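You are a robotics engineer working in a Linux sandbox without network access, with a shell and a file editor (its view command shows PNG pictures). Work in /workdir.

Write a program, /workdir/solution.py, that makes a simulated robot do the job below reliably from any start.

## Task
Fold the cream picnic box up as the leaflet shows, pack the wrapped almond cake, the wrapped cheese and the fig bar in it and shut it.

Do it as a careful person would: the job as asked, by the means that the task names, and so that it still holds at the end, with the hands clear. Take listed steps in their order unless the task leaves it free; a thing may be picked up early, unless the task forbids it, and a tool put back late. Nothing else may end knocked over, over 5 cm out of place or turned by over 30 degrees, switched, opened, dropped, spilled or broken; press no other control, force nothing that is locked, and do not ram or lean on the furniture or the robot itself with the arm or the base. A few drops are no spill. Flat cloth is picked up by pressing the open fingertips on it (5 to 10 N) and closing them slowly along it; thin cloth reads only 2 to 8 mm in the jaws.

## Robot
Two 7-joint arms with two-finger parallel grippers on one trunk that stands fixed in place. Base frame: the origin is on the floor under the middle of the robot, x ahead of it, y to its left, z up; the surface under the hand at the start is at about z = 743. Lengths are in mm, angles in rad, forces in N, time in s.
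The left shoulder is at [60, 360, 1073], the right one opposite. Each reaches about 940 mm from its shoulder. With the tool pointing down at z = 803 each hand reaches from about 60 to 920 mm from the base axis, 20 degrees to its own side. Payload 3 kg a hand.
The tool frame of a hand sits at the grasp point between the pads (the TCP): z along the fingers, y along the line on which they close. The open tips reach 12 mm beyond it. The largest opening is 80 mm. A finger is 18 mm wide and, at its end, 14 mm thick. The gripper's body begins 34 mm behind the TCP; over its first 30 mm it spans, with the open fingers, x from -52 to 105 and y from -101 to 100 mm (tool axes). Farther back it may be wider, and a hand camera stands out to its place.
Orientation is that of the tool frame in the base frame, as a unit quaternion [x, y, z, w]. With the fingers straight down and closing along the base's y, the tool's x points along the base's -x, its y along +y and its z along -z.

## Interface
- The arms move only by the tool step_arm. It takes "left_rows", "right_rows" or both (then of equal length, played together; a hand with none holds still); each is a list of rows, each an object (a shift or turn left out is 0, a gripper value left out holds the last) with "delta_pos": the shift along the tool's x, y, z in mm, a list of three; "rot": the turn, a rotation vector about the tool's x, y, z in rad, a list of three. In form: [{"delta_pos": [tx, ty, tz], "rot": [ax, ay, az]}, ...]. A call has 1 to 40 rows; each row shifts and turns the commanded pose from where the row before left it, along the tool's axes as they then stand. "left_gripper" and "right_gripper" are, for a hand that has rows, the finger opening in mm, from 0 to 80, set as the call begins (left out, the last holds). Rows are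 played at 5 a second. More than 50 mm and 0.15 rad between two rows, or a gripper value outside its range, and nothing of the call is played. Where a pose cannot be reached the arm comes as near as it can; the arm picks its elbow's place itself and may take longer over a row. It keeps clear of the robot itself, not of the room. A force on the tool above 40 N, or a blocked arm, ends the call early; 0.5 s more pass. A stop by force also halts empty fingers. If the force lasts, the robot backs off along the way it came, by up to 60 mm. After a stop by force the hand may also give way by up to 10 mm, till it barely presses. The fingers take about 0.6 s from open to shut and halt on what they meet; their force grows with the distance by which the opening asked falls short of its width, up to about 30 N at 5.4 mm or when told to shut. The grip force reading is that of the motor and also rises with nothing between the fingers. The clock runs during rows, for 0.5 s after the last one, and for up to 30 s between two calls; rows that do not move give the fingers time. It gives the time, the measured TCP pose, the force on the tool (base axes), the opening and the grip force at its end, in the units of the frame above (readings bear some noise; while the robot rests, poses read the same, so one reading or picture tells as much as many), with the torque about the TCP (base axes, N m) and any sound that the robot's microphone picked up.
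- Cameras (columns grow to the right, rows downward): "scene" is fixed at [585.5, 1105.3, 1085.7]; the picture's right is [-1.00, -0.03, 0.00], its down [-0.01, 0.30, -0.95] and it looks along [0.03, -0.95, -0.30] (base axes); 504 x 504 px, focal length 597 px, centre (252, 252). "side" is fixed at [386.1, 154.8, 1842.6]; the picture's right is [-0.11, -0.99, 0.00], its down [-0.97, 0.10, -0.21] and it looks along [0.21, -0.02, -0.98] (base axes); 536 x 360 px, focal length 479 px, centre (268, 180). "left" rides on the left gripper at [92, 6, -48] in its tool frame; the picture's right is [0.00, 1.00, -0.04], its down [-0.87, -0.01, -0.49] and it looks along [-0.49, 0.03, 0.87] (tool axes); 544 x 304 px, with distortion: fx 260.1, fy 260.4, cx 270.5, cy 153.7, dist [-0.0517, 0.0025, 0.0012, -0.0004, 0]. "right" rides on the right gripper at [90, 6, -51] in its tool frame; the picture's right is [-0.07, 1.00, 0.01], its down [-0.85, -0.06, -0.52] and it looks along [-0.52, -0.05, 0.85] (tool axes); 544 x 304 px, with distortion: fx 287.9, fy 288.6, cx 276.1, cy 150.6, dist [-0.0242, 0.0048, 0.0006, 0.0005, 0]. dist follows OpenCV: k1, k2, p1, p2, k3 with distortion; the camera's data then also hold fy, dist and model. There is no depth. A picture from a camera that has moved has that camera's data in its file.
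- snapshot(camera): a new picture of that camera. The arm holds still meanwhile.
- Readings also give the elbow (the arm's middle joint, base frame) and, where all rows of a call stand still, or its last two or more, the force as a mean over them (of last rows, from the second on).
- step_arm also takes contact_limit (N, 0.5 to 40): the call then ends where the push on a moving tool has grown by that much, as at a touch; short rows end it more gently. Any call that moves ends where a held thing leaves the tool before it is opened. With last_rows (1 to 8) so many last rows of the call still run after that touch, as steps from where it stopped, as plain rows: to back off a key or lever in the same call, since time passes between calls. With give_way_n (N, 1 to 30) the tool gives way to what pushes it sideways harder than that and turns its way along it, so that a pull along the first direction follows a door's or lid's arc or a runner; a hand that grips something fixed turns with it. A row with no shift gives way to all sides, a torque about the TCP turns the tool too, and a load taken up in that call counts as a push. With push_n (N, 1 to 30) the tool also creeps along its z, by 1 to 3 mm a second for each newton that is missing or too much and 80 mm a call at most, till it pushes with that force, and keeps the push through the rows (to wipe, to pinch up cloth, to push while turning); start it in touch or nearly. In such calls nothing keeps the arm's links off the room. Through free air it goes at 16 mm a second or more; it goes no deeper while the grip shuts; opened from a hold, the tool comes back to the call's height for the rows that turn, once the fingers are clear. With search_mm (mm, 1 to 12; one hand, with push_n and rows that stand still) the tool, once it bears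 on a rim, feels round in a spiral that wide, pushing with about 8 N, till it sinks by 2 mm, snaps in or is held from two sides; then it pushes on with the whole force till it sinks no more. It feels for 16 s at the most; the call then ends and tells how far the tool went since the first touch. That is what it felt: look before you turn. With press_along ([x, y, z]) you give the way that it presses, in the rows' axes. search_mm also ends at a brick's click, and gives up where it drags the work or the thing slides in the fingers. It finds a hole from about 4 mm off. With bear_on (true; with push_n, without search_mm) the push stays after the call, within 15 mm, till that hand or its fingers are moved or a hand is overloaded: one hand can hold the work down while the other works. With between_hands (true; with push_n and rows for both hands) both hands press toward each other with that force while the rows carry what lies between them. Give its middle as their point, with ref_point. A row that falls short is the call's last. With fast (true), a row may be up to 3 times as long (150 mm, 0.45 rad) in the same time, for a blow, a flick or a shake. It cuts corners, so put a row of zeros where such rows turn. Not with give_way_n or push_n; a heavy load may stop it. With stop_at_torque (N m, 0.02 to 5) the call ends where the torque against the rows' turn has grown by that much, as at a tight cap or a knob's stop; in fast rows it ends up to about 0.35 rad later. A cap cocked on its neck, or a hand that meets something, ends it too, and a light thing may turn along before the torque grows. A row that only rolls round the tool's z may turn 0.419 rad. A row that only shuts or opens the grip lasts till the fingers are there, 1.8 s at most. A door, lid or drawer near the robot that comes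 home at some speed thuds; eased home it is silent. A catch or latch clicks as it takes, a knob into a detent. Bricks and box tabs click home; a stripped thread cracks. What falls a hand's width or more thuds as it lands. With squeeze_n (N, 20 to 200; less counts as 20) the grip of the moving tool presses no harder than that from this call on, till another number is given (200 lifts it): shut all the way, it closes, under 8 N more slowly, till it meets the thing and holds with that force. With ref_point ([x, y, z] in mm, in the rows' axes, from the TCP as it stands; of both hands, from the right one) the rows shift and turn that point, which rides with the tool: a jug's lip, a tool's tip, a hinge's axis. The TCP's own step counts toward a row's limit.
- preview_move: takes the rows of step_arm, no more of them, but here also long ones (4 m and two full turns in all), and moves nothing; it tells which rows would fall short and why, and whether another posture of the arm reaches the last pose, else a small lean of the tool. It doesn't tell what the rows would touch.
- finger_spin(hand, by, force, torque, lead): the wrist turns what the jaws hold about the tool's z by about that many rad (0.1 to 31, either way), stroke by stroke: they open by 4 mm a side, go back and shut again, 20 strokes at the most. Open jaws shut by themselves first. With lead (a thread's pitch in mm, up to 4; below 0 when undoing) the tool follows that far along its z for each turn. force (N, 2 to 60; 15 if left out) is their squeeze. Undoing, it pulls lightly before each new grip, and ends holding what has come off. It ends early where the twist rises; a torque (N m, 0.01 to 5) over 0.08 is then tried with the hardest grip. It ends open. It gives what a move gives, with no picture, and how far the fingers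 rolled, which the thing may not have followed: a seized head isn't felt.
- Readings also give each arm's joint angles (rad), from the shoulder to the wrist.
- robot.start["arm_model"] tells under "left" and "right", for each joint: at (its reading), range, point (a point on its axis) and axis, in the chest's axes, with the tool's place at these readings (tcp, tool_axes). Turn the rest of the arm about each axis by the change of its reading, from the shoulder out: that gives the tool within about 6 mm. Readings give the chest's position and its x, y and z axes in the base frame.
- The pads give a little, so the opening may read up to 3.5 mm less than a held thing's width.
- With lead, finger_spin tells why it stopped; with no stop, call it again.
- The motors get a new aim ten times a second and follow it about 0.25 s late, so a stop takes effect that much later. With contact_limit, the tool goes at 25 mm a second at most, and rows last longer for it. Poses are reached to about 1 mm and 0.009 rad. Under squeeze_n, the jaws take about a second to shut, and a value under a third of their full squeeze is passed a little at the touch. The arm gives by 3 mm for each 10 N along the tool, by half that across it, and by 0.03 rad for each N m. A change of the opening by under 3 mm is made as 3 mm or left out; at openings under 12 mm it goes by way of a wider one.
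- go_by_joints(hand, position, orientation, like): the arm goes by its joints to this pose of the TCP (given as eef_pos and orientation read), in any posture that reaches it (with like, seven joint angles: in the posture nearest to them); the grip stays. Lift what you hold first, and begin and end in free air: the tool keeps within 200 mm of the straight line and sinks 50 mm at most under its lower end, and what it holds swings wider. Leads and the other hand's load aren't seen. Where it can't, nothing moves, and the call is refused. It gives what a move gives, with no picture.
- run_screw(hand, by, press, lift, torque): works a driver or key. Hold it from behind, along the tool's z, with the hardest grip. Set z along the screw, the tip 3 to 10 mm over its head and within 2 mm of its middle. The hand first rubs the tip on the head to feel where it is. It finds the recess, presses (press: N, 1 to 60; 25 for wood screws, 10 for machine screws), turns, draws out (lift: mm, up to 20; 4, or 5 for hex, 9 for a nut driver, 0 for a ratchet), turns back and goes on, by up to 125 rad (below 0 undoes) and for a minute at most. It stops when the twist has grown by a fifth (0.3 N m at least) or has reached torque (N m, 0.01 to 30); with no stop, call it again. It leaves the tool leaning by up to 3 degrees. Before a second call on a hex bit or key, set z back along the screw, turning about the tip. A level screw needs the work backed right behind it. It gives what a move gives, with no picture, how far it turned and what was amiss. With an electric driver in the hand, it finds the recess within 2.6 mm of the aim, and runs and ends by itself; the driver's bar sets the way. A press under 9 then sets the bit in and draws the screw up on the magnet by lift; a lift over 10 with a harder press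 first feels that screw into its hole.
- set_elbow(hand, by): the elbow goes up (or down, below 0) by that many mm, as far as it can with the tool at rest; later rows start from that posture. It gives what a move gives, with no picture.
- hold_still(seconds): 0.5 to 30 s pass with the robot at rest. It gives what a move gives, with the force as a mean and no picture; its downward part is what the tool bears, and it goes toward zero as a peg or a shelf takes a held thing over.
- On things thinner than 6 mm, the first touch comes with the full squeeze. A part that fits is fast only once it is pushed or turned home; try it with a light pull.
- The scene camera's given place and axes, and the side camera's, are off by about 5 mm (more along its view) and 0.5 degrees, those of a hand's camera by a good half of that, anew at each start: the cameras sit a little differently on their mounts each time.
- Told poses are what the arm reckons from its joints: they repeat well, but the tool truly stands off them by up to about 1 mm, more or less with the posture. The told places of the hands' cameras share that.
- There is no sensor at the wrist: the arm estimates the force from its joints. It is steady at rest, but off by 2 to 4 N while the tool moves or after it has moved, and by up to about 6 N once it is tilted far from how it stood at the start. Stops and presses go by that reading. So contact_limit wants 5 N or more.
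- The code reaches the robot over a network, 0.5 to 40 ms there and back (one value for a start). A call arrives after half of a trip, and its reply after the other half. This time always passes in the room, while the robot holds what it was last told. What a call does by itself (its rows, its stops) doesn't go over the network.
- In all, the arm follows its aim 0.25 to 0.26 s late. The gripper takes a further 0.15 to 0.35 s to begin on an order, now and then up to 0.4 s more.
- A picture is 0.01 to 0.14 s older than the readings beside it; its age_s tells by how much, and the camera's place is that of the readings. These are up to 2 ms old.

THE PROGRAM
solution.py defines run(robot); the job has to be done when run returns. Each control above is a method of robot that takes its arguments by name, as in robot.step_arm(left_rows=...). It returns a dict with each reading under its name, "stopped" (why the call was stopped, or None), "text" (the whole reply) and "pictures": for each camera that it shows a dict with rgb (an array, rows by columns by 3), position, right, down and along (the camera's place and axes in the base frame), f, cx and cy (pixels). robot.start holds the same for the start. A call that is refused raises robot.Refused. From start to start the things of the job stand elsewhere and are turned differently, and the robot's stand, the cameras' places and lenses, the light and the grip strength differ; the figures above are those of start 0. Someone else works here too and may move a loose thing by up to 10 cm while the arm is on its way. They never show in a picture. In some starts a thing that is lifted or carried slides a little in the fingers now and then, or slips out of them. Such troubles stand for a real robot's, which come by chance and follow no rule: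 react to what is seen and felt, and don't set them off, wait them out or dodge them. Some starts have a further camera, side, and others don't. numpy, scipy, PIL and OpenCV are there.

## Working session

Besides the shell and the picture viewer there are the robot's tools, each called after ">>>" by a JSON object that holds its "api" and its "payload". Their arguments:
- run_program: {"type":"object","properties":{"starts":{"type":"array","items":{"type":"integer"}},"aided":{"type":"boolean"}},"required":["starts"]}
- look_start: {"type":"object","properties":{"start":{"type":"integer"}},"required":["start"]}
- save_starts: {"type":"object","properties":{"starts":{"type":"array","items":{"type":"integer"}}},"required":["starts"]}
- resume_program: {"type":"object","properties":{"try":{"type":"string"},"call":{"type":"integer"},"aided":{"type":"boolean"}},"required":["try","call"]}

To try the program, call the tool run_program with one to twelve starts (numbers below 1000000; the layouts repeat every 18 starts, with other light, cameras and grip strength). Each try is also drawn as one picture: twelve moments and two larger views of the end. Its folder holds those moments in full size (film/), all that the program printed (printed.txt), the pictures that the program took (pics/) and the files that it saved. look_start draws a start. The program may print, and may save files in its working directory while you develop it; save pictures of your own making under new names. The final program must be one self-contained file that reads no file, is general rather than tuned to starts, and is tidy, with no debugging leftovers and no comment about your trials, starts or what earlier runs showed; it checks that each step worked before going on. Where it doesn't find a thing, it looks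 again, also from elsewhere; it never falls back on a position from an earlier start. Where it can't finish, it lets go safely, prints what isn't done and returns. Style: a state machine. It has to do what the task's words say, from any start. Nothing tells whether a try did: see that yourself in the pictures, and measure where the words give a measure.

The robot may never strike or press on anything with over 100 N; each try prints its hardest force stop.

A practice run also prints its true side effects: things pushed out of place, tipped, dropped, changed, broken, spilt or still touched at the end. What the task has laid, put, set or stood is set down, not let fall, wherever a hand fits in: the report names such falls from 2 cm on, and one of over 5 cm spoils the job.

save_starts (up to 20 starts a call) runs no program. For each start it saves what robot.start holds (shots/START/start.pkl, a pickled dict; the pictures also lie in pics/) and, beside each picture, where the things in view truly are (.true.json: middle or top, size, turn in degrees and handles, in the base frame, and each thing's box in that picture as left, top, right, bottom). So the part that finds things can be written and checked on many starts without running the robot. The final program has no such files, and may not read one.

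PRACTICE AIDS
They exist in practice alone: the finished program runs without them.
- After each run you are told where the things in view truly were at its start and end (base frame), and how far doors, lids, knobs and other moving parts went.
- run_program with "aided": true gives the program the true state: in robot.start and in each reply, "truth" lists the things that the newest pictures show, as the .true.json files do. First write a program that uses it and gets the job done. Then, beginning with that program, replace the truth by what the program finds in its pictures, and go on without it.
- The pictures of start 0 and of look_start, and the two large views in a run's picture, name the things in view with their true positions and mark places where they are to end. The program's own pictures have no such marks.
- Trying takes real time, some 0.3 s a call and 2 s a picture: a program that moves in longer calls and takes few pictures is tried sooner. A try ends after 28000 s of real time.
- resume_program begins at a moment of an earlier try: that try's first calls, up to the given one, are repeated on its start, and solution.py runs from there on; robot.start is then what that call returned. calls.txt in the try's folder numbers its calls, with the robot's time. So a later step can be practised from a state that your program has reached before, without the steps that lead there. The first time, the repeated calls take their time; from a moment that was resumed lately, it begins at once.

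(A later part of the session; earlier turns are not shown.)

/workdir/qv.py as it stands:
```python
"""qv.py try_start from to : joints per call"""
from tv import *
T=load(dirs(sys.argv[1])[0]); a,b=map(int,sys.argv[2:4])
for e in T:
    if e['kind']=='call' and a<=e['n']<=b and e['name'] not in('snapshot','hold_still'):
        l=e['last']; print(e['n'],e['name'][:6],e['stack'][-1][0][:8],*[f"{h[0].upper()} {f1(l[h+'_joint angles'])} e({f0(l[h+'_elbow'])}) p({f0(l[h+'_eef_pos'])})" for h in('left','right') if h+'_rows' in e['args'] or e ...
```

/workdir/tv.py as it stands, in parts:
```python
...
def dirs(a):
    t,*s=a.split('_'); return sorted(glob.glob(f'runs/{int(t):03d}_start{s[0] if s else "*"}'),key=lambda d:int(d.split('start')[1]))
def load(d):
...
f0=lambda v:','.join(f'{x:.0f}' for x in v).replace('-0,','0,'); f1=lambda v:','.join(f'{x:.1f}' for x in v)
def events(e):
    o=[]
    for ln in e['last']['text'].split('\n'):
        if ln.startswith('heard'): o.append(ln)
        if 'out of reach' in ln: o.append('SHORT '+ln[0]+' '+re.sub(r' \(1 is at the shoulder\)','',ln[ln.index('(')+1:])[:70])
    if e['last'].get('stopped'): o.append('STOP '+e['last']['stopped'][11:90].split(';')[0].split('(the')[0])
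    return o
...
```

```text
truly, at the end (base frame, mm): cream picnic box middle [574.0, 146.0, 748.0], turned 31.0 degrees; wrapped almond cake middle [529.0, 152.0, 759.0], turned 121.0 degrees; cream picnic box inside top [573.0, 147.0, 749.0], turned 31.0 degrees; wrapped cheese middle [591.0, 191.0, 759.0], turned -59.0 degrees; fig bar middle [597.0, 106.0, 757.0], turned 31.0 degrees; cream picnic box wall top middle [625.0, 62.0, 800.0], turned to 77.2 degrees (shut 90.0, open 0.0); cream picnic box front wall middle [626.0, 59.0, 773.0], turned to 89.6 degrees (shut 90.0, open 0.0); cream picnic box inner wall middle [623.0, 65.0, 775.0], turned to 101.8 degrees (shut 90.0, open 0.0); cream picnic box back wall middle [521.0, 234.0, 773.0], turned to 87.6 degrees (shut 90.0, open 0.0); cream picnic box lid flap middle [620.0, 69.0, 775.0], turned to 86.7 degrees (shut 90.0, open 0.0); cream picnic box right front ear middle [682.0, 97.0, 774.0], turned to 89.6 degrees (shut 90.0, open 0.0); cream picnic box left back ear middle [465.0, 195.0, 774.0], turned to 89.7 degrees (shut 90.0, open 0.0); cream picnic box left front ear middle [567.0, 27.0, 774.0], turned to 89.6 degrees (shut 90.0, open 0.0); cream picnic box right back ear middle [581.0, 265.0, 774.0], turned to 89.7 degrees (shut 90.0, open 0.0); cream picnic box lid middle [570.0, 152.0, 798.0], turned to 93.1 degrees (shut 90.0, open 0.0); picnic serving board middle [638.0, -172.0, 752.0], turned 95.0 degrees
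truly, parts that move: cream picnic box back wall turns from 90 (shut) to 0 (open) degrees: -0 at the start, -12.9 to 90.5 on the way, 87.6 at the end; cream picnic box left back ear turns from 90 (shut) to 0 (open) degrees: 0 at the start, 0 to 162.8 on the way, 89.7 at the end; cream picnic box lid turns from 90 (shut) to 0 (open) degrees: 0 at the start, -5.5 to 93.1 on the way, 93.1 at the end; cream picnic box right back ear turns from 90 (shut) to 0 (open) degrees: 0 at the start, -0.5 to 159.4 on the way, 89.7 at the end; cream picnic box left lid wing turns from 90 (shut) to 0 (open) degrees: 0 at the start, 0 to 156.4 on the way, 89.8 at the end; cream picnic box left side turns from 90 (shut) to 0 (open) degrees: 0 at the start, 0 to 131.2 on the way, 89.4 at the end; cream picnic box right lid wing turns from 90 (shut) to 0 (open) degrees: 0 at the start, 0 to 155.8 on the way, 89.5 at the end; cream picnic box inner wall turns from 90 (shut) to 0 (open) degrees: 0 at the start, 0 to 118.8 on the way, 101.8 at the end
fold_back_ears: stopped in row 22 (left hand): the force on the tool passed its limit at 43 N (the readings are from after the stop); the commanded pose is now the measured one

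start 188: the program ran to its end; ended at 203 s after 103 calls; force stops 0; side effects: none; picture: runs/061_start188/film.png
truly, at the start (base frame, mm): cream picnic box middle [568.0, 99.0, 734.0], turned 54.0 degrees; wrapped almond cake middle [467.0, -218.0, 755.0], turned 70.0 degrees; cream picnic box inside top [567.0, 100.0, 735.0], turned 54.0 degrees; wrapped cheese middle [536.0, -253.0, 753.0], turned 157.0 degrees; fig bar middle [605.0, -256.0, 752.0], turned 101.0 degrees; cream picnic box back wall middle [466.0, 175.0, 734.0], turned to -0.0 degrees (shut 90.0, open 0.0); cream picnic box left side middle [495.0, 1.0, 734.0], turned to 0.0 degrees (shut 90.0, open 0.0); picnic serving board middle [543.0, -235.0, 738.0], turned 91.0 degrees; cream picnic box left back ear middle [393.0, 76.0, 734.0], turned to 0.0 degrees (shut 90.0, open 0.0); cream picnic box right side middle [641.0, 197.0, 734.0], turned to 0.0 degrees (shut 90.0, open 0.0); cream picnic box front wall middle [670.0, 23.0, 734.0], turned to -0.0 degrees (shut 90.0, open 0.0); cream picnic box right back ear middle [539.0, 272.0, 734.0], turned to 0.0 degrees (shut 90.0, open 0.0); cream picnic box left front ear middle [598.0, -75.0, 734.0], turned to -0.0 degrees (shut 90.0, open 0.0); cream picnic box wall top middle [693.0, 6.0, 734.0], turned to -0.0 degrees (shut 90.0, open 0.0); cream picnic box lid middle [367.0, 247.0, 734.0], turned to 0.0 degrees (shut 90.0, open 0.0); cream picnic box left lid wing middle [298.0, 159.0, 734.0], turned to 0.0 degrees (shut 90.0, open 0.0)
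truly, at the end (base frame, mm): cream picnic box middle [507.0, 301.0, 734.0], turned 3.0 degrees; wrapped almond cake middle [467.0, -218.0, 755.0], turned 70.0 degrees; cream picnic box inside top [507.0, 303.0, 735.0], turned 3.0 degrees; wrapped cheese middle [536.0, -253.0, 753.0], turned 157.0 degrees; fig bar middle [605.0, -256.0, 752.0], turned 101.0 degrees; cream picnic box inner wall middle [518.0, 117.0, 734.0], turned to 0.0 degrees (shut 90.0, open 0.0); cream picnic box wall top middle [516.0, 145.0, 734.0], turned to 0.1 degrees (shut 90.0, open 0.0); cream picnic box right front ear middle [616.0, 180.0, 759.0], turned to -4.3 degrees (shut 90.0, open 0.0); cream picnic box left front ear middle [403.0, 167.0, 754.0], turned to -0.1 degrees (shut 90.0, open 0.0); cream picnic box front wall middle [514.0, 174.0, 734.0], turned to 0.0 degrees (shut 90.0, open 0.0); picnic serving board middle [543.0, -235.0, 738.0], turned 91.0 degrees; cream picnic box right side middle [606.0, 307.0, 759.0], turned to 83.4 degrees (shut 90.0, open 0.0); cream picnic box left side middle [396.0, 295.0, 754.0], turned to 53.5 degrees (shut 90.0, open 0.0); cream picnic box right back ear middle [601.0, 433.0, 759.0], turned to -4.6 degrees (shut 90.0, open 0.0); cream picnic box left back ear middle [389.0, 421.0, 755.0], turned to 0.9 degrees (shut 90.0, open 0.0); cream picnic box back wall middle [500.0, 428.0, 734.0], turned to -0.0 degrees (shut 90.0, open 0.0)
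truly, parts that move: cream picnic box back wall turns from 90 (shut) to 0 (open) degrees: -0 at the start, -1.7 to 1.4 on the way, -0 at the end; cream picnic box left side turns from 90 (shut) to 0 (open) degrees: 0 at the start, 0 to 93.1 on the way, 53.5 at the end; cream picnic box left back ear turns from 90 (shut) to 0 (open) degrees: 0 at the start, 0 to 1.3 on the way, 0.9 at the end; cream picnic box right side turns from 90 (shut) to 0 (open) degrees: 0 at the start, 0 to 143.9 on the way, 83.4 at the end; cream picnic box front wall turns from 90 (shut) to 0 (open) degrees: -0 at the start, -0 to 1 on the way, 0 at the end; cream picnic box right back ear turns from 90 (shut) to 0 (open) degrees: 0 at the start, -17.5 to 1.4 on the way, -4.6 at the end; cream picnic box left front ear turns from 90 (shut) to 0 (open) degrees: -0 at the start, -0.1 to -0 on the way, -0.1 at the end; cream picnic box wall top turns from 90 (shut) to 0 (open) degrees: -0 at the start, -0 to 0.1 on the way, 0.1 at the end
Not done: folding the box, packing the fig bar, packing the almond cake, packing the cheese, shutting the lid

start 190: the program ran to its end; ended at 867 s after 498 calls; force stops 0; side effects: none; picture: runs/061_start190/film.png
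truly, at the start (base frame, mm): cream picnic box middle [609.0, 181.0, 740.0], turned 21.0 degrees; wrapped almond cake middle [656.0, -187.0, 760.0], turned -118.0 degrees; cream picnic box inside top [608.0, 182.0, 741.0], turned 21.0 degrees; wrapped cheese middle [735.0, -225.0, 759.0], turned 151.0 degrees; fig bar middle [791.0, -267.0, 758.0], turned -125.0 degrees; cream picnic box left side middle [495.0, 138.0, 740.0], turned to 0.0 degrees (shut 90.0, open 0.0); cream picnic box left back ear middle [450.0, 256.0, 740.0], turned to 0.0 degrees (shut 90.0, open 0.0); cream picnic box back wall middle [564.0, 300.0, 740.0], turned to -0.0 degrees (shut 90.0, open 0.0); cream picnic box left front ear middle [540.0, 18.0, 740.0], turned to -0.0 degrees (shut 90.0, open 0.0); cream picnic box left lid wing middle [415.0, 378.0, 740.0], turned to 0.0 degrees (shut 90.0, open 0.0); cream picnic box front wall middle [654.0, 62.0, 740.0], turned to -0.0 degrees (shut 90.0, open 0.0); cream picnic box lid middle [521.0, 414.0, 740.0], turned to 0.0 degrees (shut 90.0, open 0.0); cream picnic box right side middle [723.0, 224.0, 740.0], turned to 0.0 degrees (shut 90.0, open 0.0); cream picnic box right back ear middle [678.0, 342.0, 740.0], turned to 0.0 degrees (shut 90.0, open 0.0); cream picnic box wall top middle [664.0, 35.0, 740.0], turned to -0.0 degrees (shut 90.0, open 0.0); cream picnic box inner wall middle [674.0, 8.0, 740.0], turned to 0.0 degrees (shut 90.0, open 0.0)
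truly, at the end (base frame, mm): cream picnic box middle [497.0, 129.0, 740.0], turned -9.0 degrees; wrapped almond cake middle [469.0, 165.0, 752.0], turned -95.0 degrees; cream picnic box inside top [497.0, 130.0, 741.0], turned -9.0 degrees; wrapped cheese middle [538.0, 152.0, 751.0], turned -103.0 degrees; fig bar middle [488.0, 84.0, 750.0], turned 172.0 degrees; cream picnic box right lid wing middle [619.0, 313.0, 854.0], turned to 89.7 degrees (shut 90.0, open 0.0); cream picnic box lid middle [530.0, 338.0, 837.0], turned to 8.4 degrees (shut 90.0, open 0.0); cream picnic box left lid wing middle [441.0, 341.0, 854.0], turned to 100.3 degrees (shut 90.0, open 0.0); cream picnic box lid flap middle [541.0, 409.0, 925.0], turned to 39.4 degrees (shut 90.0, open 0.0); cream picnic box right back ear middle [580.0, 214.0, 766.0], turned to 91.1 degrees (shut 90.0, open 0.0); cream picnic box left back ear middle [445.0, 236.0, 766.0], turned to 90.8 degrees (shut 90.0, open 0.0); cream picnic box back wall middle [516.0, 249.0, 755.0], turned to 35.8 degrees (shut 90.0, open 0.0); cream picnic box right side middle [593.0, 113.0, 766.0], turned to 88.7 degrees (shut 90.0, open 0.0); cream picnic box left side middle [401.0, 144.0, 766.0], turned to 88.7 degrees (shut 90.0, open 0.0); cream picnic box wall top middle [482.0, 31.0, 792.0], turned to 79.0 degrees (shut 90.0, open 0.0); cream picnic box inner wall middle [482.0, 35.0, 767.0], turned to 100.0 degrees (shut 90.0, open 0.0)
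truly, parts that move: cream picnic box left side turns from 90 (shut) to 0 (open) degrees: 0 at the start, 0 to 134.3 on the way, 88.7 at the end; cream picnic box left back ear turns from 90 (shut) to 0 (open) degrees: 0 at the start, -0.2 to 159 on the way, 90.8 at the end; cream picnic box back wall turns from 90 (shut) to 0 (open) degrees: -0 at the start, -1 to 90.5 on the way, 35.8 at the end; cream picnic box left front ear turns from 90 (shut) to 0 (open) degrees: -0 at the start, -0.3 to 127.1 on the way, 89.6 at the end; cream picnic box left lid wing turns from 90 (shut) to 0 (open) degrees: 0 at the start, 0 to 172 on the way, 100.3 at the end; cream picnic box front wall turns from 90 (shut) to 0 (open) degrees: -0 at the start, -0.3 to 90.9 on the way, 89.6 at the end; cream picnic box lid turns from 90 (shut) to 0 (open) degrees: 0 at the start, -5.4 to 24.1 on the way, 8.4 at the end; cream picnic box right side turns from 90 (shut) to 0 (open) degrees: 0 at the start, 0 to 134.3 on the way, 88.7 at the end
shut_lid: out of reach, approached as far as the arm can: row 1 (row 1: the arm would meet the other arm; short by 15.0 mm and 0.0 rad
check_lid: the box does not look as expected
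check_lid: the box does not look as expected
check_lid: the box does not look as expected
check_lid: the box does not look as expected
check_lid: the box does not look as expected
check_lid: the box does not look as expected
check_lid: the box does not look as expected
check_lid: the box does not look as expected
check_lid: the box does not look as expected
check_lid: the box does not look as expected
check_lid: the box does not look as expected
Not done: shutting the lid

start 192: the program ran to its end; ended at 863 s after 481 calls; force stops 1, the hardest at 42 N; side effects: none; picture: runs/061_start192/film.png
truly, at the start (base frame, mm): cream picnic box middle [651.0, 251.0, 745.0], turned 10.0 degrees; wrapped almond cake middle [603.0, -173.0, 765.0], turned -34.0 degrees; cream picnic box inside top [651.0, 253.0, 747.0], turned 10.0 degrees; wrapped cheese middle [654.0, -97.0, 763.0], turned -88.0 degrees; fig bar middle [735.0, -69.0, 764.0], turned 129.0 degrees; cream picnic box left back ear middle [510.0, 356.0, 745.0], turned to 0.0 degrees (shut 90.0, open 0.0); cream picnic box left side middle [531.0, 231.0, 745.0], turned to 0.0 degrees (shut 90.0, open 0.0); picnic serving board middle [671.0, -119.0, 749.0], turned 133.0 degrees; cream picnic box back wall middle [630.0, 377.0, 745.0], turned to -0.0 degrees (shut 90.0, open 0.0); cream picnic box left lid wing middle [498.0, 482.0, 745.0], turned to 0.0 degrees (shut 90.0, open 0.0); cream picnic box left front ear middle [552.0, 105.0, 745.0], turned to -0.0 degrees (shut 90.0, open 0.0); cream picnic box inner wall middle [682.0, 69.0, 745.0], turned to 0.0 degrees (shut 90.0, open 0.0); cream picnic box lid middle [610.0, 497.0, 745.0], turned to 0.0 degrees (shut 90.0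, open 0.0); cream picnic box front wall middle [672.0, 126.0, 745.0], turned to -0.0 degrees (shut 90.0, open 0.0); cream picnic box wall top middle [677.0, 97.0, 745.0], turned to -0.0 degrees (shut 90.0, open 0.0); cream picnic box right back ear middle [750.0, 397.0, 745.0], turned to 0.0 degrees (shut 90.0, open 0.0)
truly, at the end (base frame, mm): cream picnic box middle [574.0, 151.0, 745.0], turned 29.0 degrees; wrapped almond cake middle [527.0, 163.0, 757.0], turned 119.0 degrees; cream picnic box inside top [573.0, 152.0, 747.0], turned 29.0 degrees; wrapped cheese middle [591.0, 196.0, 755.0], turned -61.0 degrees; fig bar middle [595.0, 113.0, 756.0], turned -151.0 degrees; cream picnic box lid flap middle [444.0, 382.0, 939.0], turned to 59.6 degrees (shut 90.0, open 0.0); cream picnic box lid middle [473.0, 331.0, 848.0], turned to 9.5 degrees (shut 90.0, open 0.0); cream picnic box left lid wing middle [399.0, 275.0, 864.0], turned to 90.8 degrees (shut 90.0, open 0.0); cream picnic box right lid wing middle [561.0, 366.0, 864.0], turned to 85.9 degrees (shut 90.0, open 0.0); cream picnic box back wall middle [515.0, 257.0, 761.0], turned to 38.1 degrees (shut 90.0, open 0.0); cream picnic box left back ear middle [467.0, 201.0, 771.0], turned to 93.3 degrees (shut 90.0, open 0.0); cream picnic box right back ear middle [586.0, 269.0, 771.0], turned to 92.0 degrees (shut 90.0, open 0.0); cream picnic box left front ear middle [563.0, 32.0, 771.0], turned to 89.6 degrees (shut 90.0, open 0.0); cream picnic box wall top middle [622.0, 65.0, 797.0], turned to 77.2 degrees (shut 90.0, open 0.0); picnic serving board middle [671.0, -119.0, 749.0], turned 133.0 degrees; cream picnic box left side middle [489.0, 103.0, 771.0], turned to 88.7 degrees (shut 90.0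, open 0.0)
truly, parts that move: cream picnic box left back ear turns from 90 (shut) to 0 (open) degrees: 0 at the start, 0 to 162.4 on the way, 93.3 at the end; cream picnic box left side turns from 90 (shut) to 0 (open) degrees: 0 at the start, 0 to 132.6 on the way, 88.7 at the end; cream picnic box back wall turns from 90 (shut) to 0 (open) degrees: -0 at the start, -13.6 to 90.6 on the way, 38.1 at the end; cream picnic box left lid wing turns from 90 (shut) to 0 (open) degrees: 0 at the start, 0 to 156.6 on the way, 90.8 at the end; cream picnic box left front ear turns from 90 (shut) to 0 (open) degrees: -0 at the start, -0.8 to 126.6 on the way, 89.6 at the end; cream picnic box inner wall turns from 90 (shut) to 0 (open) degrees: 0 at the start, 0 to 117.7 on the way, 101.8 at the end; cream picnic box lid turns from 90 (shut) to 0 (open) degrees: 0 at the start, -5.3 to 24.9 on the way, 9.5 at the end; cream picnic box front wall turns from 90 (shut) to 0 (open) degrees: -0 at the start, -0.7 to 90.9 on the way, 89.6 at the end
fold_back_ears: stopped in row 23 (right hand): the force on the tool passed its limit at 42 N (the readings are from after the stop); the commanded pose is now the measured one
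shut_lid: out of reach, approached as far as the arm can: row 29 (row 29: the arm would meet the other arm; short by 10.0 mm and 0.0 rad
shut_lid: out of reach, approached as far as the arm can: row 29 (row 29: the arm would meet the other arm; short by 9.0 mm and 0.0 rad
shut_lid: out of reach, approached as far as the arm can: row 1 (row 1: the arm would meet the other arm; short by 18.0 mm and 0.0 rad
shut_lid: out of reach, approached as far as the arm can: row 30 (row 30: the arm would meet the other arm; short by 10.0 mm and 0.0 rad
Not done: shutting the lid

start 193: the program ran to its end; ended at 908 s after 507 calls; force stops 2, the hardest at 43 N; side effects: none; picture: runs/061_start193/film.png
truly, at the start (base frame, mm): cream picnic box middle [675.0, 242.0, 738.0], turned 18.0 degrees; wrapped almond cake middle [669.0, -98.0, 759.0], turned -37.0 degrees; cream picnic box inside top [675.0, 244.0, 740.0], turned 18.0 degrees; wrapped cheese middle [644.0, -168.0, 757.0], turned 147.0 degrees; fig bar middle [592.0, -244.0, 757.0], turned -28.0 degrees; picnic serving board middle [650.0, -179.0, 743.0], turned -32.0 degrees; cream picnic box left side middle [559.0, 205.0, 738.0], turned to 0.0 degrees (shut 90.0, open 0.0); cream picnic box back wall middle [637.0, 364.0, 738.0], turned to -0.0 degrees (shut 90.0, open 0.0); cream picnic box left back ear middle [521.0, 326.0, 738.0], turned to 0.0 degrees (shut 90.0, open 0.0); cream picnic box front wall middle [714.0, 121.0, 738.0], turned to -0.0 degrees (shut 90.0, open 0.0); cream picnic box right side middle [792.0, 279.0, 738.0], turned to 0.0 degrees (shut 90.0, open 0.0); cream picnic box left front ear middle [597.0, 84.0, 738.0], turned to -0.0 degrees (shut 90.0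, open 0.0); cream picnic box wall top middle [722.0, 93.0, 738.0], turned to -0.0 degrees (shut 90.0, open 0.0); cream picnic box right back ear middle [754.0, 400.0, 738.0], turned to 0.0 degrees (shut 90.0, open 0.0); cream picnic box inner wall middle [731.0, 66.0, 738.0], turned to 0.0 degrees (shut 90.0, open 0.0); cream picnic box right front ear middle [830.0, 158.0, 738.0], turned to -0.0 degrees (shut 90.0, open 0.0)
truly, at the end (base frame, mm): cream picnic box middle [578.0, 153.0, 738.0], turned 31.0 degrees; wrapped almond cake middle [532.0, 166.0, 750.0], turned 122.0 degrees; cream picnic box inside top [577.0, 155.0, 740.0], turned 31.0 degrees; wrapped cheese middle [593.0, 205.0, 749.0], turned -58.0 degrees; fig bar middle [602.0, 121.0, 748.0], turned 32.0 degrees; cream picnic box right lid wing middle [545.0, 388.0, 834.0], turned to 89.1 degrees (shut 90.0, open 0.0); cream picnic box right side middle [661.0, 203.0, 764.0], turned to 89.0 degrees (shut 90.0, open 0.0); cream picnic box right back ear middle [587.0, 272.0, 764.0], turned to 93.2 degrees (shut 90.0, open 0.0); picnic serving board middle [650.0, -179.0, 743.0], turned -32.0 degrees; cream picnic box lid middle [461.0, 348.0, 815.0], turned to 11.8 degrees (shut 90.0, open 0.0); cream picnic box wall top middle [628.0, 69.0, 790.0], turned to 78.0 degrees (shut 90.0, open 0.0); cream picnic box right front ear middle [686.0, 104.0, 765.0], turned to 89.6 degrees (shut 90.0, open 0.0); cream picnic box back wall middle [514.0, 261.0, 749.0], turned to 23.7 degrees (shut 90.0, open 0.0); cream picnic box lid flap middle [422.0, 413.0, 892.0], turned to 61.8 degrees (shut 90.0, open 0.0); cream picnic box inner wall middle [626.0, 72.0, 766.0], turned to 101.0 degrees (shut 90.0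, open 0.0); cream picnic box left back ear middle [469.0, 201.0, 765.0], turned to 93.4 degrees (shut 90.0, open 0.0)
truly, parts that move: cream picnic box left side turns from 90 (shut) to 0 (open) degrees: 0 at the start, 0 to 127.4 on the way, 88.7 at the end; cream picnic box back wall turns from 90 (shut) to 0 (open) degrees: -0 at the start, -13.3 to 90.6 on the way, 23.7 at the end; cream picnic box left back ear turns from 90 (shut) to 0 (open) degrees: 0 at the start, 0 to 163 on the way, 93.4 at the end; cream picnic box front wall turns from 90 (shut) to 0 (open) degrees: -0 at the start, -0.4 to 91 on the way, 89.6 at the end; cream picnic box right side turns from 90 (shut) to 0 (open) degrees: 0 at the start, 0 to 139.2 on the way, 89 at the end; cream picnic box left front ear turns from 90 (shut) to 0 (open) degrees: -0 at the start, -0.5 to 129.2 on the way, 89.6 at the end; cream picnic box wall top turns from 90 (shut) to 0 (open) degrees: -0 at the start, -0 to 97.7 on the way, 78 at the end; cream picnic box right back ear turns from 90 (shut) to 0 (open) degrees: 0 at the start, -6.9 to 162.6 on the way, 93.2 at the end
fold_back_ears: stopped in row 24 (left hand): the force on the tool passed its limit at 43 N (the readings are from after the stop); the commanded pose is now the measured one
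shut_lid: out of reach, approached as far as the arm can: row 29 (row 29: the arm would meet the other arm; short by 10.0 mm and 0.0 rad
shut_lid: stopped in row 5 (left hand): the force on the tool passed its limit at 40 N (the readings are from after the stop); the commanded pose is now the measured one
shut_lid: out of reach, approached as far as the arm can: row 1 (row 1: the arm would meet the other arm; short by 16.0 mm and 0.017 rad
shut_lid: out of reach, approached as far as the arm can: row 30 (row 30: the arm would meet the other arm; short by 10.0 mm and 0.0 rad
Not done: shutting the lid

start 194: the program ran to its end; ended at 939 s after 523 calls; force stops 1, the hardest at 43 N; side effects: none; picture: runs/061_start194/film.png
truly, at the start (base frame, mm): cream picnic box middle [536.0, 297.0, 741.0], turned 13.0 degrees; wrapped almond cake middle [739.0, -172.0, 761.0], turned -89.0 degrees; cream picnic box inside top [536.0, 299.0, 742.0], turned 13.0 degrees; wrapped cheese middle [652.0, -138.0, 760.0], turned -37.0 degrees; fig bar middle [570.0, -145.0, 758.0], turned -53.0 degrees; picnic serving board middle [644.0, -157.0, 745.0], turned -92.0 degrees; cream picnic box right side middle [655.0, 325.0, 741.0], turned to 0.0 degrees (shut 90.0, open 0.0); cream picnic box front wall middle [565.0, 173.0, 741.0], turned to -0.0 degrees (shut 90.0, open 0.0); cream picnic box right front ear middle [684.0, 201.0, 741.0], turned to -0.0 degrees (shut 90.0, open 0.0); picnic box leaflet middle [856.0, 258.0, 872.0], turned -96.0 degrees; cream picnic box wall top middle [571.0, 145.0, 741.0], turned to -0.0 degrees (shut 90.0, open 0.0); cream picnic box back wall middle [507.0, 421.0, 741.0], turned to -0.0 degrees (shut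 90.0, open 0.0); cream picnic box right back ear middle [626.0, 449.0, 741.0], turned to 0.0 degrees (shut 90.0, open 0.0); cream picnic box inner wall middle [578.0, 118.0, 741.0], turned to 0.0 degrees (shut 90.0, open 0.0); cream picnic box left side middle [417.0, 270.0, 741.0], turned to 0.0 degrees (shut 90.0, open 0.0); cream picnic box left front ear middle [446.0, 146.0, 741.0], turned to -0.0 degrees (shut 90.0, open 0.0)
truly, at the end (base frame, mm): cream picnic box middle [572.0, 139.0, 741.0], turned 33.0 degrees; wrapped almond cake middle [525.0, 146.0, 753.0], turned -56.0 degrees; cream picnic box inside top [571.0, 140.0, 742.0], turned 33.0 degrees; wrapped cheese middle [587.0, 186.0, 752.0], turned 123.0 degrees; fig bar middle [596.0, 100.0, 750.0], turned 34.0 degrees; cream picnic box right lid wing middle [526.0, 379.0, 823.0], turned to 87.5 degrees (shut 90.0, open 0.0); picnic serving board middle [644.0, -157.0, 745.0], turned -92.0 degrees; cream picnic box lid flap middle [400.0, 402.0, 874.0], turned to 66.2 degrees (shut 90.0, open 0.0); cream picnic box right back ear middle [576.0, 257.0, 767.0], turned to 92.8 degrees (shut 90.0, open 0.0); cream picnic box lid middle [444.0, 334.0, 804.0], turned to 14.0 degrees (shut 90.0, open 0.0); cream picnic box right side middle [653.0, 192.0, 767.0], turned to 88.8 degrees (shut 90.0, open 0.0); cream picnic box left lid wing middle [374.0, 280.0, 823.0], turned to 100.4 degrees (shut 90.0, open 0.0); cream picnic box wall top middle [626.0, 56.0, 793.0], turned to 78.8 degrees (shut 90.0, open 0.0); cream picnic box left front ear middle [569.0, 19.0, 767.0], turned to 89.6 degrees (shut 90.0, open 0.0); cream picnic box back wall middle [503.0, 244.0, 748.0], turned to 16.3 degrees (shut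 90.0, open 0.0); cream picnic box front wall middle [628.0, 53.0, 767.0], turned to 89.6 degrees (shut 90.0, open 0.0)
truly, parts that move: cream picnic box right side turns from 90 (shut) to 0 (open) degrees: 0 at the start, 0 to 134.8 on the way, 88.8 at the end; cream picnic box front wall turns from 90 (shut) to 0 (open) degrees: -0 at the start, -0 to 91.2 on the way, 89.6 at the end; cream picnic box right front ear turns from 90 (shut) to 0 (open) degrees: -0 at the start, -1.4 to 131.5 on the way, 89.6 at the end; cream picnic box wall top turns from 90 (shut) to 0 (open) degrees: -0 at the start, -0 to 97.4 on the way, 78.8 at the end; cream picnic box back wall turns from 90 (shut) to 0 (open) degrees: -0 at the start, -13.7 to 90.6 on the way, 16.3 at the end; cream picnic box right back ear turns from 90 (shut) to 0 (open) degrees: 0 at the start, -0.8 to 161.8 on the way, 92.8 at the end; cream picnic box inner wall turns from 90 (shut) to 0 (open) degrees: 0 at the start, 0 to 116 on the way, 100.2 at the end; cream picnic box left side turns from 90 (shut) to 0 (open) degrees: 0 at the start, 0 to 134.2 on the way, 88.8 at the end
fold_back_ears: stopped in row 23 (right hand): the force on the tool passed its limit at 43 N (the readings are from after the stop); the commanded pose is now the measured one
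shut_lid: out of reach, approached as far as the arm can: row 1 (row 1: the arm would meet the other arm; short by 14.0 mm and 0.0 rad
shut_lid: out of reach, approached as far as the arm can: row 1 (row 1: the arm would meet the other arm; short by 14.0 mm and 0.0 rad
shut_lid: out of reach, approached as far as the arm can: row 1 (row 1: the arm would meet the other arm; short by 14.0 mm and 0.0 rad
shut_lid: out of reach, approached as far as the arm can: row 29 (row 29: the arm would meet the other arm; short by 10.0 mm and 0.0 rad
Not done: shutting the lid

start 195: the program ran to its end; ended at 882 s after 513 calls; force stops 1, the hardest at 41 N; side effects: wj cake broken; picture: runs/061_start195/film.png
truly, at the start (base frame, mm): cream picnic box middle [526.0, 208.0, 742.0], turned 16.0 degrees; wrapped almond cake middle [539.0, -115.0, 761.0], turned -19.0 degrees; cream picnic box inside top [525.0, 210.0, 743.0], turned 16.0 degrees; wrapped cheese middle [628.0, -109.0, 759.0], turned 72.0 degrees; fig bar middle [705.0, -109.0, 759.0], turned 117.0 degrees; picnic serving board middle [625.0, -125.0, 745.0], turned 83.0 degrees; cream picnic box back wall middle [491.0, 331.0, 742.0], turned to -0.0 degrees (shut 90.0, open 0.0); cream picnic box right side middle [643.0, 242.0, 742.0], turned to 0.0 degrees (shut 90.0, open 0.0); cream picnic box left side middle [408.0, 175.0, 742.0], turned to 0.0 degrees (shut 90.0, open 0.0); cream picnic box inner wall middle [577.0, 31.0, 742.0], turned to 0.0 degrees (shut 90.0, open 0.0); cream picnic box right back ear middle [608.0, 364.0, 742.0], turned to 0.0 degrees (shut 90.0, open 0.0); cream picnic box left back ear middle [374.0, 296.0, 742.0], turned to 0.0 degrees (shut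 90.0, open 0.0); cream picnic box front wall middle [561.0, 86.0, 742.0], turned to -0.0 degrees (shut 90.0, open 0.0); cream picnic box wall top middle [569.0, 58.0, 742.0], turned to -0.0 degrees (shut 90.0, open 0.0); cream picnic box right front ear middle [678.0, 120.0, 742.0], turned to -0.0 degrees (shut 90.0, open 0.0); cream picnic box left front ear middle [444.0, 52.0, 742.0], turned to -0.0 degrees (shut 90.0, open 0.0)
truly, at the end (base frame, mm): cream picnic box middle [578.0, 149.0, 742.0], turned 33.0 degrees; wrapped almond cake middle [533.0, 157.0, 754.0], turned 123.0 degrees; cream picnic box inside top [577.0, 150.0, 743.0], turned 33.0 degrees; wrapped cheese middle [593.0, 196.0, 752.0], turned 123.0 degrees; fig bar middle [601.0, 112.0, 751.0], turned 33.0 degrees; cream picnic box lid flap middle [424.0, 388.0, 919.0], turned to 59.2 degrees (shut 90.0, open 0.0); cream picnic box left lid wing middle [389.0, 272.0, 851.0], turned to 88.5 degrees (shut 90.0, open 0.0); cream picnic box right lid wing middle [544.0, 371.0, 851.0], turned to 89.7 degrees (shut 90.0, open 0.0); cream picnic box lid middle [461.0, 331.0, 834.0], turned to 8.3 degrees (shut 90.0, open 0.0); picnic serving board middle [625.0, -125.0, 745.0], turned 83.0 degrees; cream picnic box left back ear middle [468.0, 193.0, 768.0], turned to 93.7 degrees (shut 90.0, open 0.0); cream picnic box right back ear middle [583.0, 267.0, 768.0], turned to 92.7 degrees (shut 90.0, open 0.0); cream picnic box back wall middle [511.0, 252.0, 756.0], turned to 33.4 degrees (shut 90.0, open 0.0); cream picnic box left side middle [496.0, 96.0, 767.0], turned to 88.7 degrees (shut 90.0, open 0.0); cream picnic box wall top middle [631.0, 66.0, 793.0], turned to 80.2 degrees (shut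 90.0, open 0.0); cream picnic box right side middle [659.0, 201.0, 767.0], turned to 89.0 degrees (shut 90.0, open 0.0)
truly, parts that move: cream picnic box back wall turns from 90 (shut) to 0 (open) degrees: -0 at the start, -2.9 to 90.6 on the way, 33.4 at the end; cream picnic box right side turns from 90 (shut) to 0 (open) degrees: 0 at the start, 0 to 134.7 on the way, 89 at the end; cream picnic box left side turns from 90 (shut) to 0 (open) degrees: 0 at the start, 0 to 132.5 on the way, 88.7 at the end; cream picnic box inner wall turns from 90 (shut) to 0 (open) degrees: 0 at the start, 0 to 110 on the way, 98.9 at the end; cream picnic box right back ear turns from 90 (shut) to 0 (open) degrees: 0 at the start, -0.6 to 161.2 on the way, 92.7 at the end; cream picnic box left back ear turns from 90 (shut) to 0 (open) degrees: 0 at the start, 0 to 162.9 on the way, 93.7 at the end; cream picnic box front wall turns from 90 (shut) to 0 (open) degrees: -0 at the start, -0 to 91.3 on the way, 89.5 at the end; cream picnic box wall top turns from 90 (shut) to 0 (open) degrees: -0 at the start, -0 to 97.8 on the way, 80.2 at the end
fold_back_ears: stopped in row 24 (left hand): the force on the tool passed its limit at 41 N (the readings are from after the stop); the commanded pose is now the measured one
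shut_lid: out of reach, approached as far as the arm can: row 1 (row 1: the arm would meet the other arm; short by 16.0 mm and 0.0 rad
shut_lid: out of reach, approached as far as the arm can: row 29 (row 29: the arm would meet the other arm; short by 9.0 mm and 0.0 rad
shut_lid: out of reach, approached as far as the arm can: row 1 (row 1: the arm would meet the other arm; short by 18.0 mm and 0.0 rad
shut_lid: out of reach, approached as far as the arm can: row 1 (row 1: the arm would meet the other arm; short by 16.0 mm and 0.0 rad
Not done: shutting the lid
```

```bash
cd /workdir && for s in 182 190 192; do python3 tv.py 61_$s fold_back_ears | head -13; done; python3 tv.py 59_112 fold_back_ears; python3 qv.py 61_182 46 60; python3 qv.py 59_112 44 56
```

```text
47 pinch:824 R(-115,-61,110.3)F(0,2,1)g40.0>40.0/0.0
49 pinch:826 R(-102,-59,28.4)F(1,0,2)
50 pinch:827 R(-102,-59,29.1)F(0,-1,4)g0.0>2.8/40.0 L=80 R=77 box=500,303,746,3/0
51 fold_e:983 L(134,122,89.5)F(0,1,0)g0.0>0.0/31.3
52 fold_e:984 L(76,117,39.0)F(9,10,1) R(-113,-69,30.4)F(-9,-5,5) L=85 R=109 RB=31 F=2 B=-11 Lid=8 box=488,294,752,3/3 STOP row 22 (left hand): the force on the tool passed its limit at 43 N 
<< fold_back_ears: stopped in row 22 (left hand): the force on the tool passed its limit at 43 N (the readings are from after the stop); the commanded pose is now the measured one
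65 pinch:824 R(-113,-59,109.7)F(-1,1,1)g40.0>40.0/0.0
67 pinch:826 R(-101,-59,29.0)F(0,0,0)
68 pinch:827 R(-101,-59,29.1)F(0,-1,2)g0.0>2.8/40.5 L=79 box=496,294,746,2/0
69 fold_e:983 L(134,121,90.2)F(-1,2,-0)g0.0>0.0/31.1
70 fold_e:984 L(81,65,29.4)F(-1,2,0) R=72 RB=159 box=497,293,746,1/0
71 fold_e:986 R=70 box=497,293,746,2/0
72 fold_e:987 L(84,132,99.5)F(0,1,-0) RB=92 box=496,294,746,2/0
52 pinch:824 R(-116,-59,109.7)F(1,1,-2)g40.0>39.9/0.0
54 pinch:826 R(-100,-60,28.1)F(1,0,-2)
55 pinch:827 R(-100,-60,28.5)F(1,0,-0)g0.0>2.6/32.6 L=80 box=504,303,738,3/0
56 fold_e:983 L(134,122,90.0)F(-3,-1,2)g0.0>0.0/26.0 box=504,302,738,3/0
57 fold_e:984 L(82,65,29.5)F(-3,3,0) R=71 RB=159 box=504,301,738,2/0
58 fold_e:986 R=70 box=505,301,738,2/0
59 fold_e:987 L(85,133,99.2)F(-2,-1,2) RB=92 box=504,302,738,3/0
60 fold_e:983 L(-133,121,89.9)F(-2,0,1)g0.0>0.0/26.1 box=503,302,738,3/0
61 fold_e:984 L(-73,71,30.1)F(-2,2,-1) LB=159
62 fold_e:986 LB=158
63 fold_e:987 L(-84,132,99.2)F(-1,1,1) LB=92 box=504,302,738,3/0
64 releas:830 R(-101,-61,28.6)F(0,-2,-2)g40.0>39.9/0.1 L=77
65 releas:831 R(-107,-67,127.3)F(2,-1,-3)
50 pinch:824 R(-115,-60,110.0)F(0,-1,0)g40.0>40.0/0.0
52 pinch:826 R(-102,-60,28.5)F(0,-3,2)
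53 pinch:827 R(-101,-60,28.7)F(0,-1,2)g0.0>2.8/39.1 L=80 box=499,303,743,3/0
54 fold_e:983 L(133,122,90.2)F(0,3,2)g0.0>0.0/27.9 box=499,304,743,3/0
55 fold_e:984 L(76,116,39.0)F(7,8,1) R(-111,-69,30.3)F(-7,-9,1) L=85 R=111 RB=26 F=2 B=-10 Lid=8 box=488,294,749,3/3 STOP row 23 (right hand): the force on the tool passed its limit at 42 N 
<< fold_back_ears: stopped in row 23 (right hand): the force on the tool passed its limit at 42 N (the readings are from after the stop); the commanded pose is now the measured one
69 pinch:824 R(-115,-60,110.2)F(1,-3,0)g40.0>40.0/0.0
71 pinch:826 R(-100,-58,28.0)F(-1,-2,1)
72 pinch:827 R(-100,-58,28.3)F(-2,-3,5)g0.0>2.8/38.9 L=79 box=493,296,743,2/0
73 fold_e:983 L(134,121,89.6)F(-1,3,1)g0.0>0.0/20.3
74 fold_e:984 L(82,65,30.4)F(0,3,0) R=70 RB=160 box=494,295,743,2/0
75 fold_e:986
76 fold_e:987 L(85,132,100.7)F(2,1,0) RB=93 box=493,296,743,2/0
47 pinch:802 R(-114,-60,109.8)F(3,-2,2)g40.0>40.0/0.1
49 pinch:804 R(-102,-60,27.8)F(2,-1,3)
50 pinch:805 R(-102,-60,28.2)F(2,-1,4)g0.0>2.9/28.5 L=80 box=502,303,733,3/0
51 fold_e:961 L(134,122,90.5)F(0,-1,-1)g0.0>0.0/20.5 R=77
52 fold_e:962 L(81,65,29.9)F(-1,1,0) R=70 RB=162 box=503,302,733,2/0
53 fold_e:964
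54 fold_e:965 L(84,133,99.2)F(1,-1,-1) RB=94 box=502,303,733,3/0
55 fold_e:961 L(-135,121,89.4)F(1,-2,0)g0.0>0.0/20.5
56 fold_e:962 L(-75,72,30.3)F(0,0,0) LB=161
57 fold_e:964
58 fold_e:965 L(-86,133,100.1)F(1,0,-1) LB=93
59 releas:808 R(-102,-60,28.1)F(3,-2,1)g40.0>39.7/0.0 L=74
60 releas:809 R(-109,-67,125.9)F(3,2,1)
47 step_a pinch R 1.1,0.6,0.0,1.9,-0.1,0.4,-0.5 e(178,-152,1295) p(387,235,869)
49 step_a pinch R 1.0,0.8,0.0,1.8,-0.2,0.3,-0.5 e(200,-121,1246) p(400,238,787)
50 step_a pinch R 1.0,0.8,0.0,1.8,-0.2,0.3,-0.5 e(199,-121,1247) p(400,237,788)
51 step_a fold_ear L -0.4,0.4,0.2,2.1,0.1,0.6,-0.6 e(258,417,1326) p(628,436,848)
52 step_a fold_ear L -0.7,0.5,0.5,2.3,-0.1,0.4,-1.6 e(248,458,1321) p(570,428,798)
53 step_a let_go L -0.7,0.5,0.5,2.3,-0.1,0.4,-1.7 e(248,459,1321) p(572,430,798)
54 step_a let_go L -0.8,0.2,0.6,2.4,0.1,0.6,-1.8 e(181,415,1371) p(566,430,906)
55 step_a let_go R 1.0,0.7,0.0,1.8,-0.1,0.3,-0.5 e(200,-126,1253) p(395,230,790)
56 step_a let_go R 1.0,0.5,0.1,1.9,-0.1,0.5,-0.5 e(174,-176,1317) p(389,223,908)
57 step_a let_go R 0.5,0.0,-0.3,2.1,0.0,1.0,0.3 e(141,-336,1388) p(585,-204,1057)
58 step_a let_go L -0.6,-0.2,0.7,2.2,0.1,1.1,0.0 e(97,319,1395) p(556,298,1066)
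59 go_by_ let_go L 0.1,-0.1,0.0,2.2,0.0,1.0,0.1 e(98,354,1397) p(556,298,1066)
47 step_a pinch R 0.8,0.6,0.3,1.9,-0.5,0.5,-0.2 e(218,-166,1283) p(390,237,855)
49 step_a pinch R 0.8,0.8,0.2,1.8,-0.5,0.4,-0.2 e(239,-138,1233) p(402,237,773)
50 step_a pinch R 0.8,0.8,0.2,1.8,-0.5,0.4,-0.2 e(238,-138,1233) p(402,237,774)
51 step_a fold_ear L -0.4,0.5,0.3,2.1,0.1,0.6,-0.6 e(264,428,1319) p(630,435,836)
52 step_a fold_ear L -0.6,0.6,0.5,2.3,-0.2,0.4,-1.5 e(271,460,1301) p(580,376,776)
54 step_a fold_ear L -0.8,0.4,0.6,2.3,-0.1,0.5,-1.6 e(223,460,1338) p(579,444,845)
55 step_a fold_ear L -1.0,-0.1,0.8,2.9,0.8,0.4,-2.4 e(118,336,1393) p(361,421,835)
56 step_a fold_ear L -0.6,0.3,0.5,2.8,0.3,0.1,-1.9 e(215,416,1355) p(423,374,776)
```

```bash
cd /workdir && python3 - <<'E'
from tv import *
for d in dirs('61')+dirs('59_112')+dirs('58'):
    T=load(d); n=0
    for e in T:
        if e['kind']=='state' and e['state']=='shut_lid': n+=1; k=0
        if n==1 and e['kind']=='call' and e['stack'][0][0]=='shut_lid' and e['name']=='step_arm':
            k+=1; l=e['last']
            if k in(5,6) or events(e): print(d[5:],k,e['n'],*[f"{h[0].upper()} {f1(l[h+'_joint angles'])} e({f0(l[h+'_elbow'])}) p({f0(l[h+'_eef_pos'])})" for h in('left','right')],*[x[:16] for x in events(e)])
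E
```

```text
061_start181 5 438 L -0.3,0.1,0.7,2.3,0.1,0.7,0.9 e(167,339,1381) p(575,149,982) R 0.4,0.9,0.2,1.5,0.5,0.9,-2.0 e(334,-241,1205) p(640,47,797) SHORT l row 28: 
061_start181 6 439 L -0.3,0.1,0.7,2.3,0.1,0.7,0.9 e(167,339,1381) p(575,149,982) R 0.4,0.9,0.2,1.5,0.5,0.9,-2.0 e(334,-241,1205) p(640,47,797) SHORT l row 1: t
061_start182 5 428 L 0.2,0.2,0.2,2.2,0.1,0.7,0.9 e(184,321,1372) p(587,130,967) R 0.0,1.0,0.6,1.5,0.0,0.8,-1.7 e(362,-304,1183) p(638,47,795)
061_start182 6 429 L 0.2,0.2,0.2,2.2,0.1,0.7,0.9 e(184,321,1373) p(587,130,968) R -0.1,0.9,0.7,1.5,0.0,1.0,-1.8 e(353,-341,1217) p(682,-26,868)
061_start190 5 414 L 0.2,0.1,0.2,2.2,0.1,0.6,0.9 e(178,319,1375) p(579,124,967) R 0.1,1.0,0.4,1.5,0.2,0.8,-1.9 e(354,-282,1193) p(640,32,787) SHORT l row 29: 
061_start190 6 415 L 0.2,0.1,0.2,2.2,0.1,0.6,0.9 e(179,319,1375) p(579,124,967) R 0.1,1.0,0.4,1.5,0.2,0.8,-1.9 e(354,-282,1193) p(640,32,787) SHORT l row 1: t
061_start192 5 428 L 0.1,0.1,0.3,2.3,0.1,0.6,0.8 e(163,327,1381) p(571,148,976) R 0.3,0.9,0.3,1.5,0.4,0.8,-1.9 e(338,-250,1204) p(634,48,792) SHORT l row 29: 
061_start193 5 439 L 0.1,0.1,0.3,2.3,0.1,0.6,0.8 e(169,327,1379) p(574,148,969) R 0.3,0.9,0.3,1.4,0.4,0.9,-1.9 e(343,-250,1193) p(640,49,785) SHORT l row 29: 
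061_start194 5 467 L 0.2,0.1,0.2,2.3,0.1,0.6,0.9 e(164,323,1380) p(570,139,972) R 0.3,0.9,0.3,1.5,0.4,0.9,-2.0 e(343,-254,1198) p(638,41,789) SHORT l row 28: 
061_start194 6 468 L 0.2,0.1,0.2,2.3,0.1,0.6,0.9 e(164,323,1380) p(569,139,973) R 0.3,0.9,0.3,1.5,0.4,0.9,-2.0 e(343,-254,1198) p(638,41,788) SHORT l row 1: t
061_start195 5 452 L 0.2,0.1,0.2,2.2,0.1,0.6,0.8 e(174,322,1377) p(582,144,969) R 0.2,1.0,0.3,1.4,0.3,0.9,-1.9 e(347,-258,1192) p(641,50,789) SHORT l row 29: 
061_start195 6 453 L 0.2,0.1,0.2,2.2,0.1,0.6,0.8 e(174,322,1377) p(582,144,970) R 0.2,1.0,0.3,1.4,0.3,0.9,-1.9 e(347,-258,1192) p(641,50,789) SHORT l row 1: t
059_start112 5 424 L 0.2,0.2,0.2,2.2,0.1,0.6,0.9 e(193,319,1368) p(590,127,956) R -0.3,1.4,1.1,1.4,-0.8,1.0,-1.3 e(386,-379,1084) p(641,45,782)
059_start112 6 425 L 0.2,0.2,0.2,2.2,0.1,0.6,0.9 e(193,319,1369) p(590,127,956) R -0.4,1.3,1.2,1.4,-0.7,1.1,-1.4 e(379,-414,1118) p(686,-27,855)
058_start111 5 324 L -0.1,0.1,-0.4,2.8,1.5,1.1,-1.3 e(176,405,1375) p(411,410,842) R -0.3,1.4,1.1,1.4,-0.8,1.0,-1.3 e(386,-373,1086) p(640,51,788)
058_start111 6 325 L 0.0,0.2,0.4,2.2,0.1,0.6,0.9 e(190,327,1371) p(588,134,960) R -0.3,1.4,1.1,1.4,-0.8,1.0,-1.3 e(386,-373,1086) p(640,51,788)
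058_start113 5 352 L 0.0,0.2,-0.5,2.8,1.5,1.1,-1.3 e(181,397,1374) p(411,405,841) R -0.1,1.2,0.9,1.5,-0.4,0.9,-1.5 e(379,-344,1140) p(640,47,787)
058_start113 6 353 L 0.1,0.2,0.3,2.2,0.1,0.6,0.9 e(188,321,1371) p(589,130,961) R -0.1,1.2,0.9,1.5,-0.4,0.9,-1.5 e(379,-344,1140) p(640,47,787)
058_start125 5 328 L 0.1,0.1,-0.6,2.8,1.5,1.1,-1.3 e(175,396,1377) p(413,405,846) R -0.2,1.3,1.1,1.4,-0.6,0.9,-1.4 e(385,-364,1109) p(642,49,793)
058_start125 6 329 L 0.1,0.2,0.3,2.2,0.1,0.6,0.9 e(185,321,1372) p(589,131,966) R -0.2,1.3,1.1,1.4,-0.6,0.9,-1.4 e(385,-364,1110) p(642,49,793)
```

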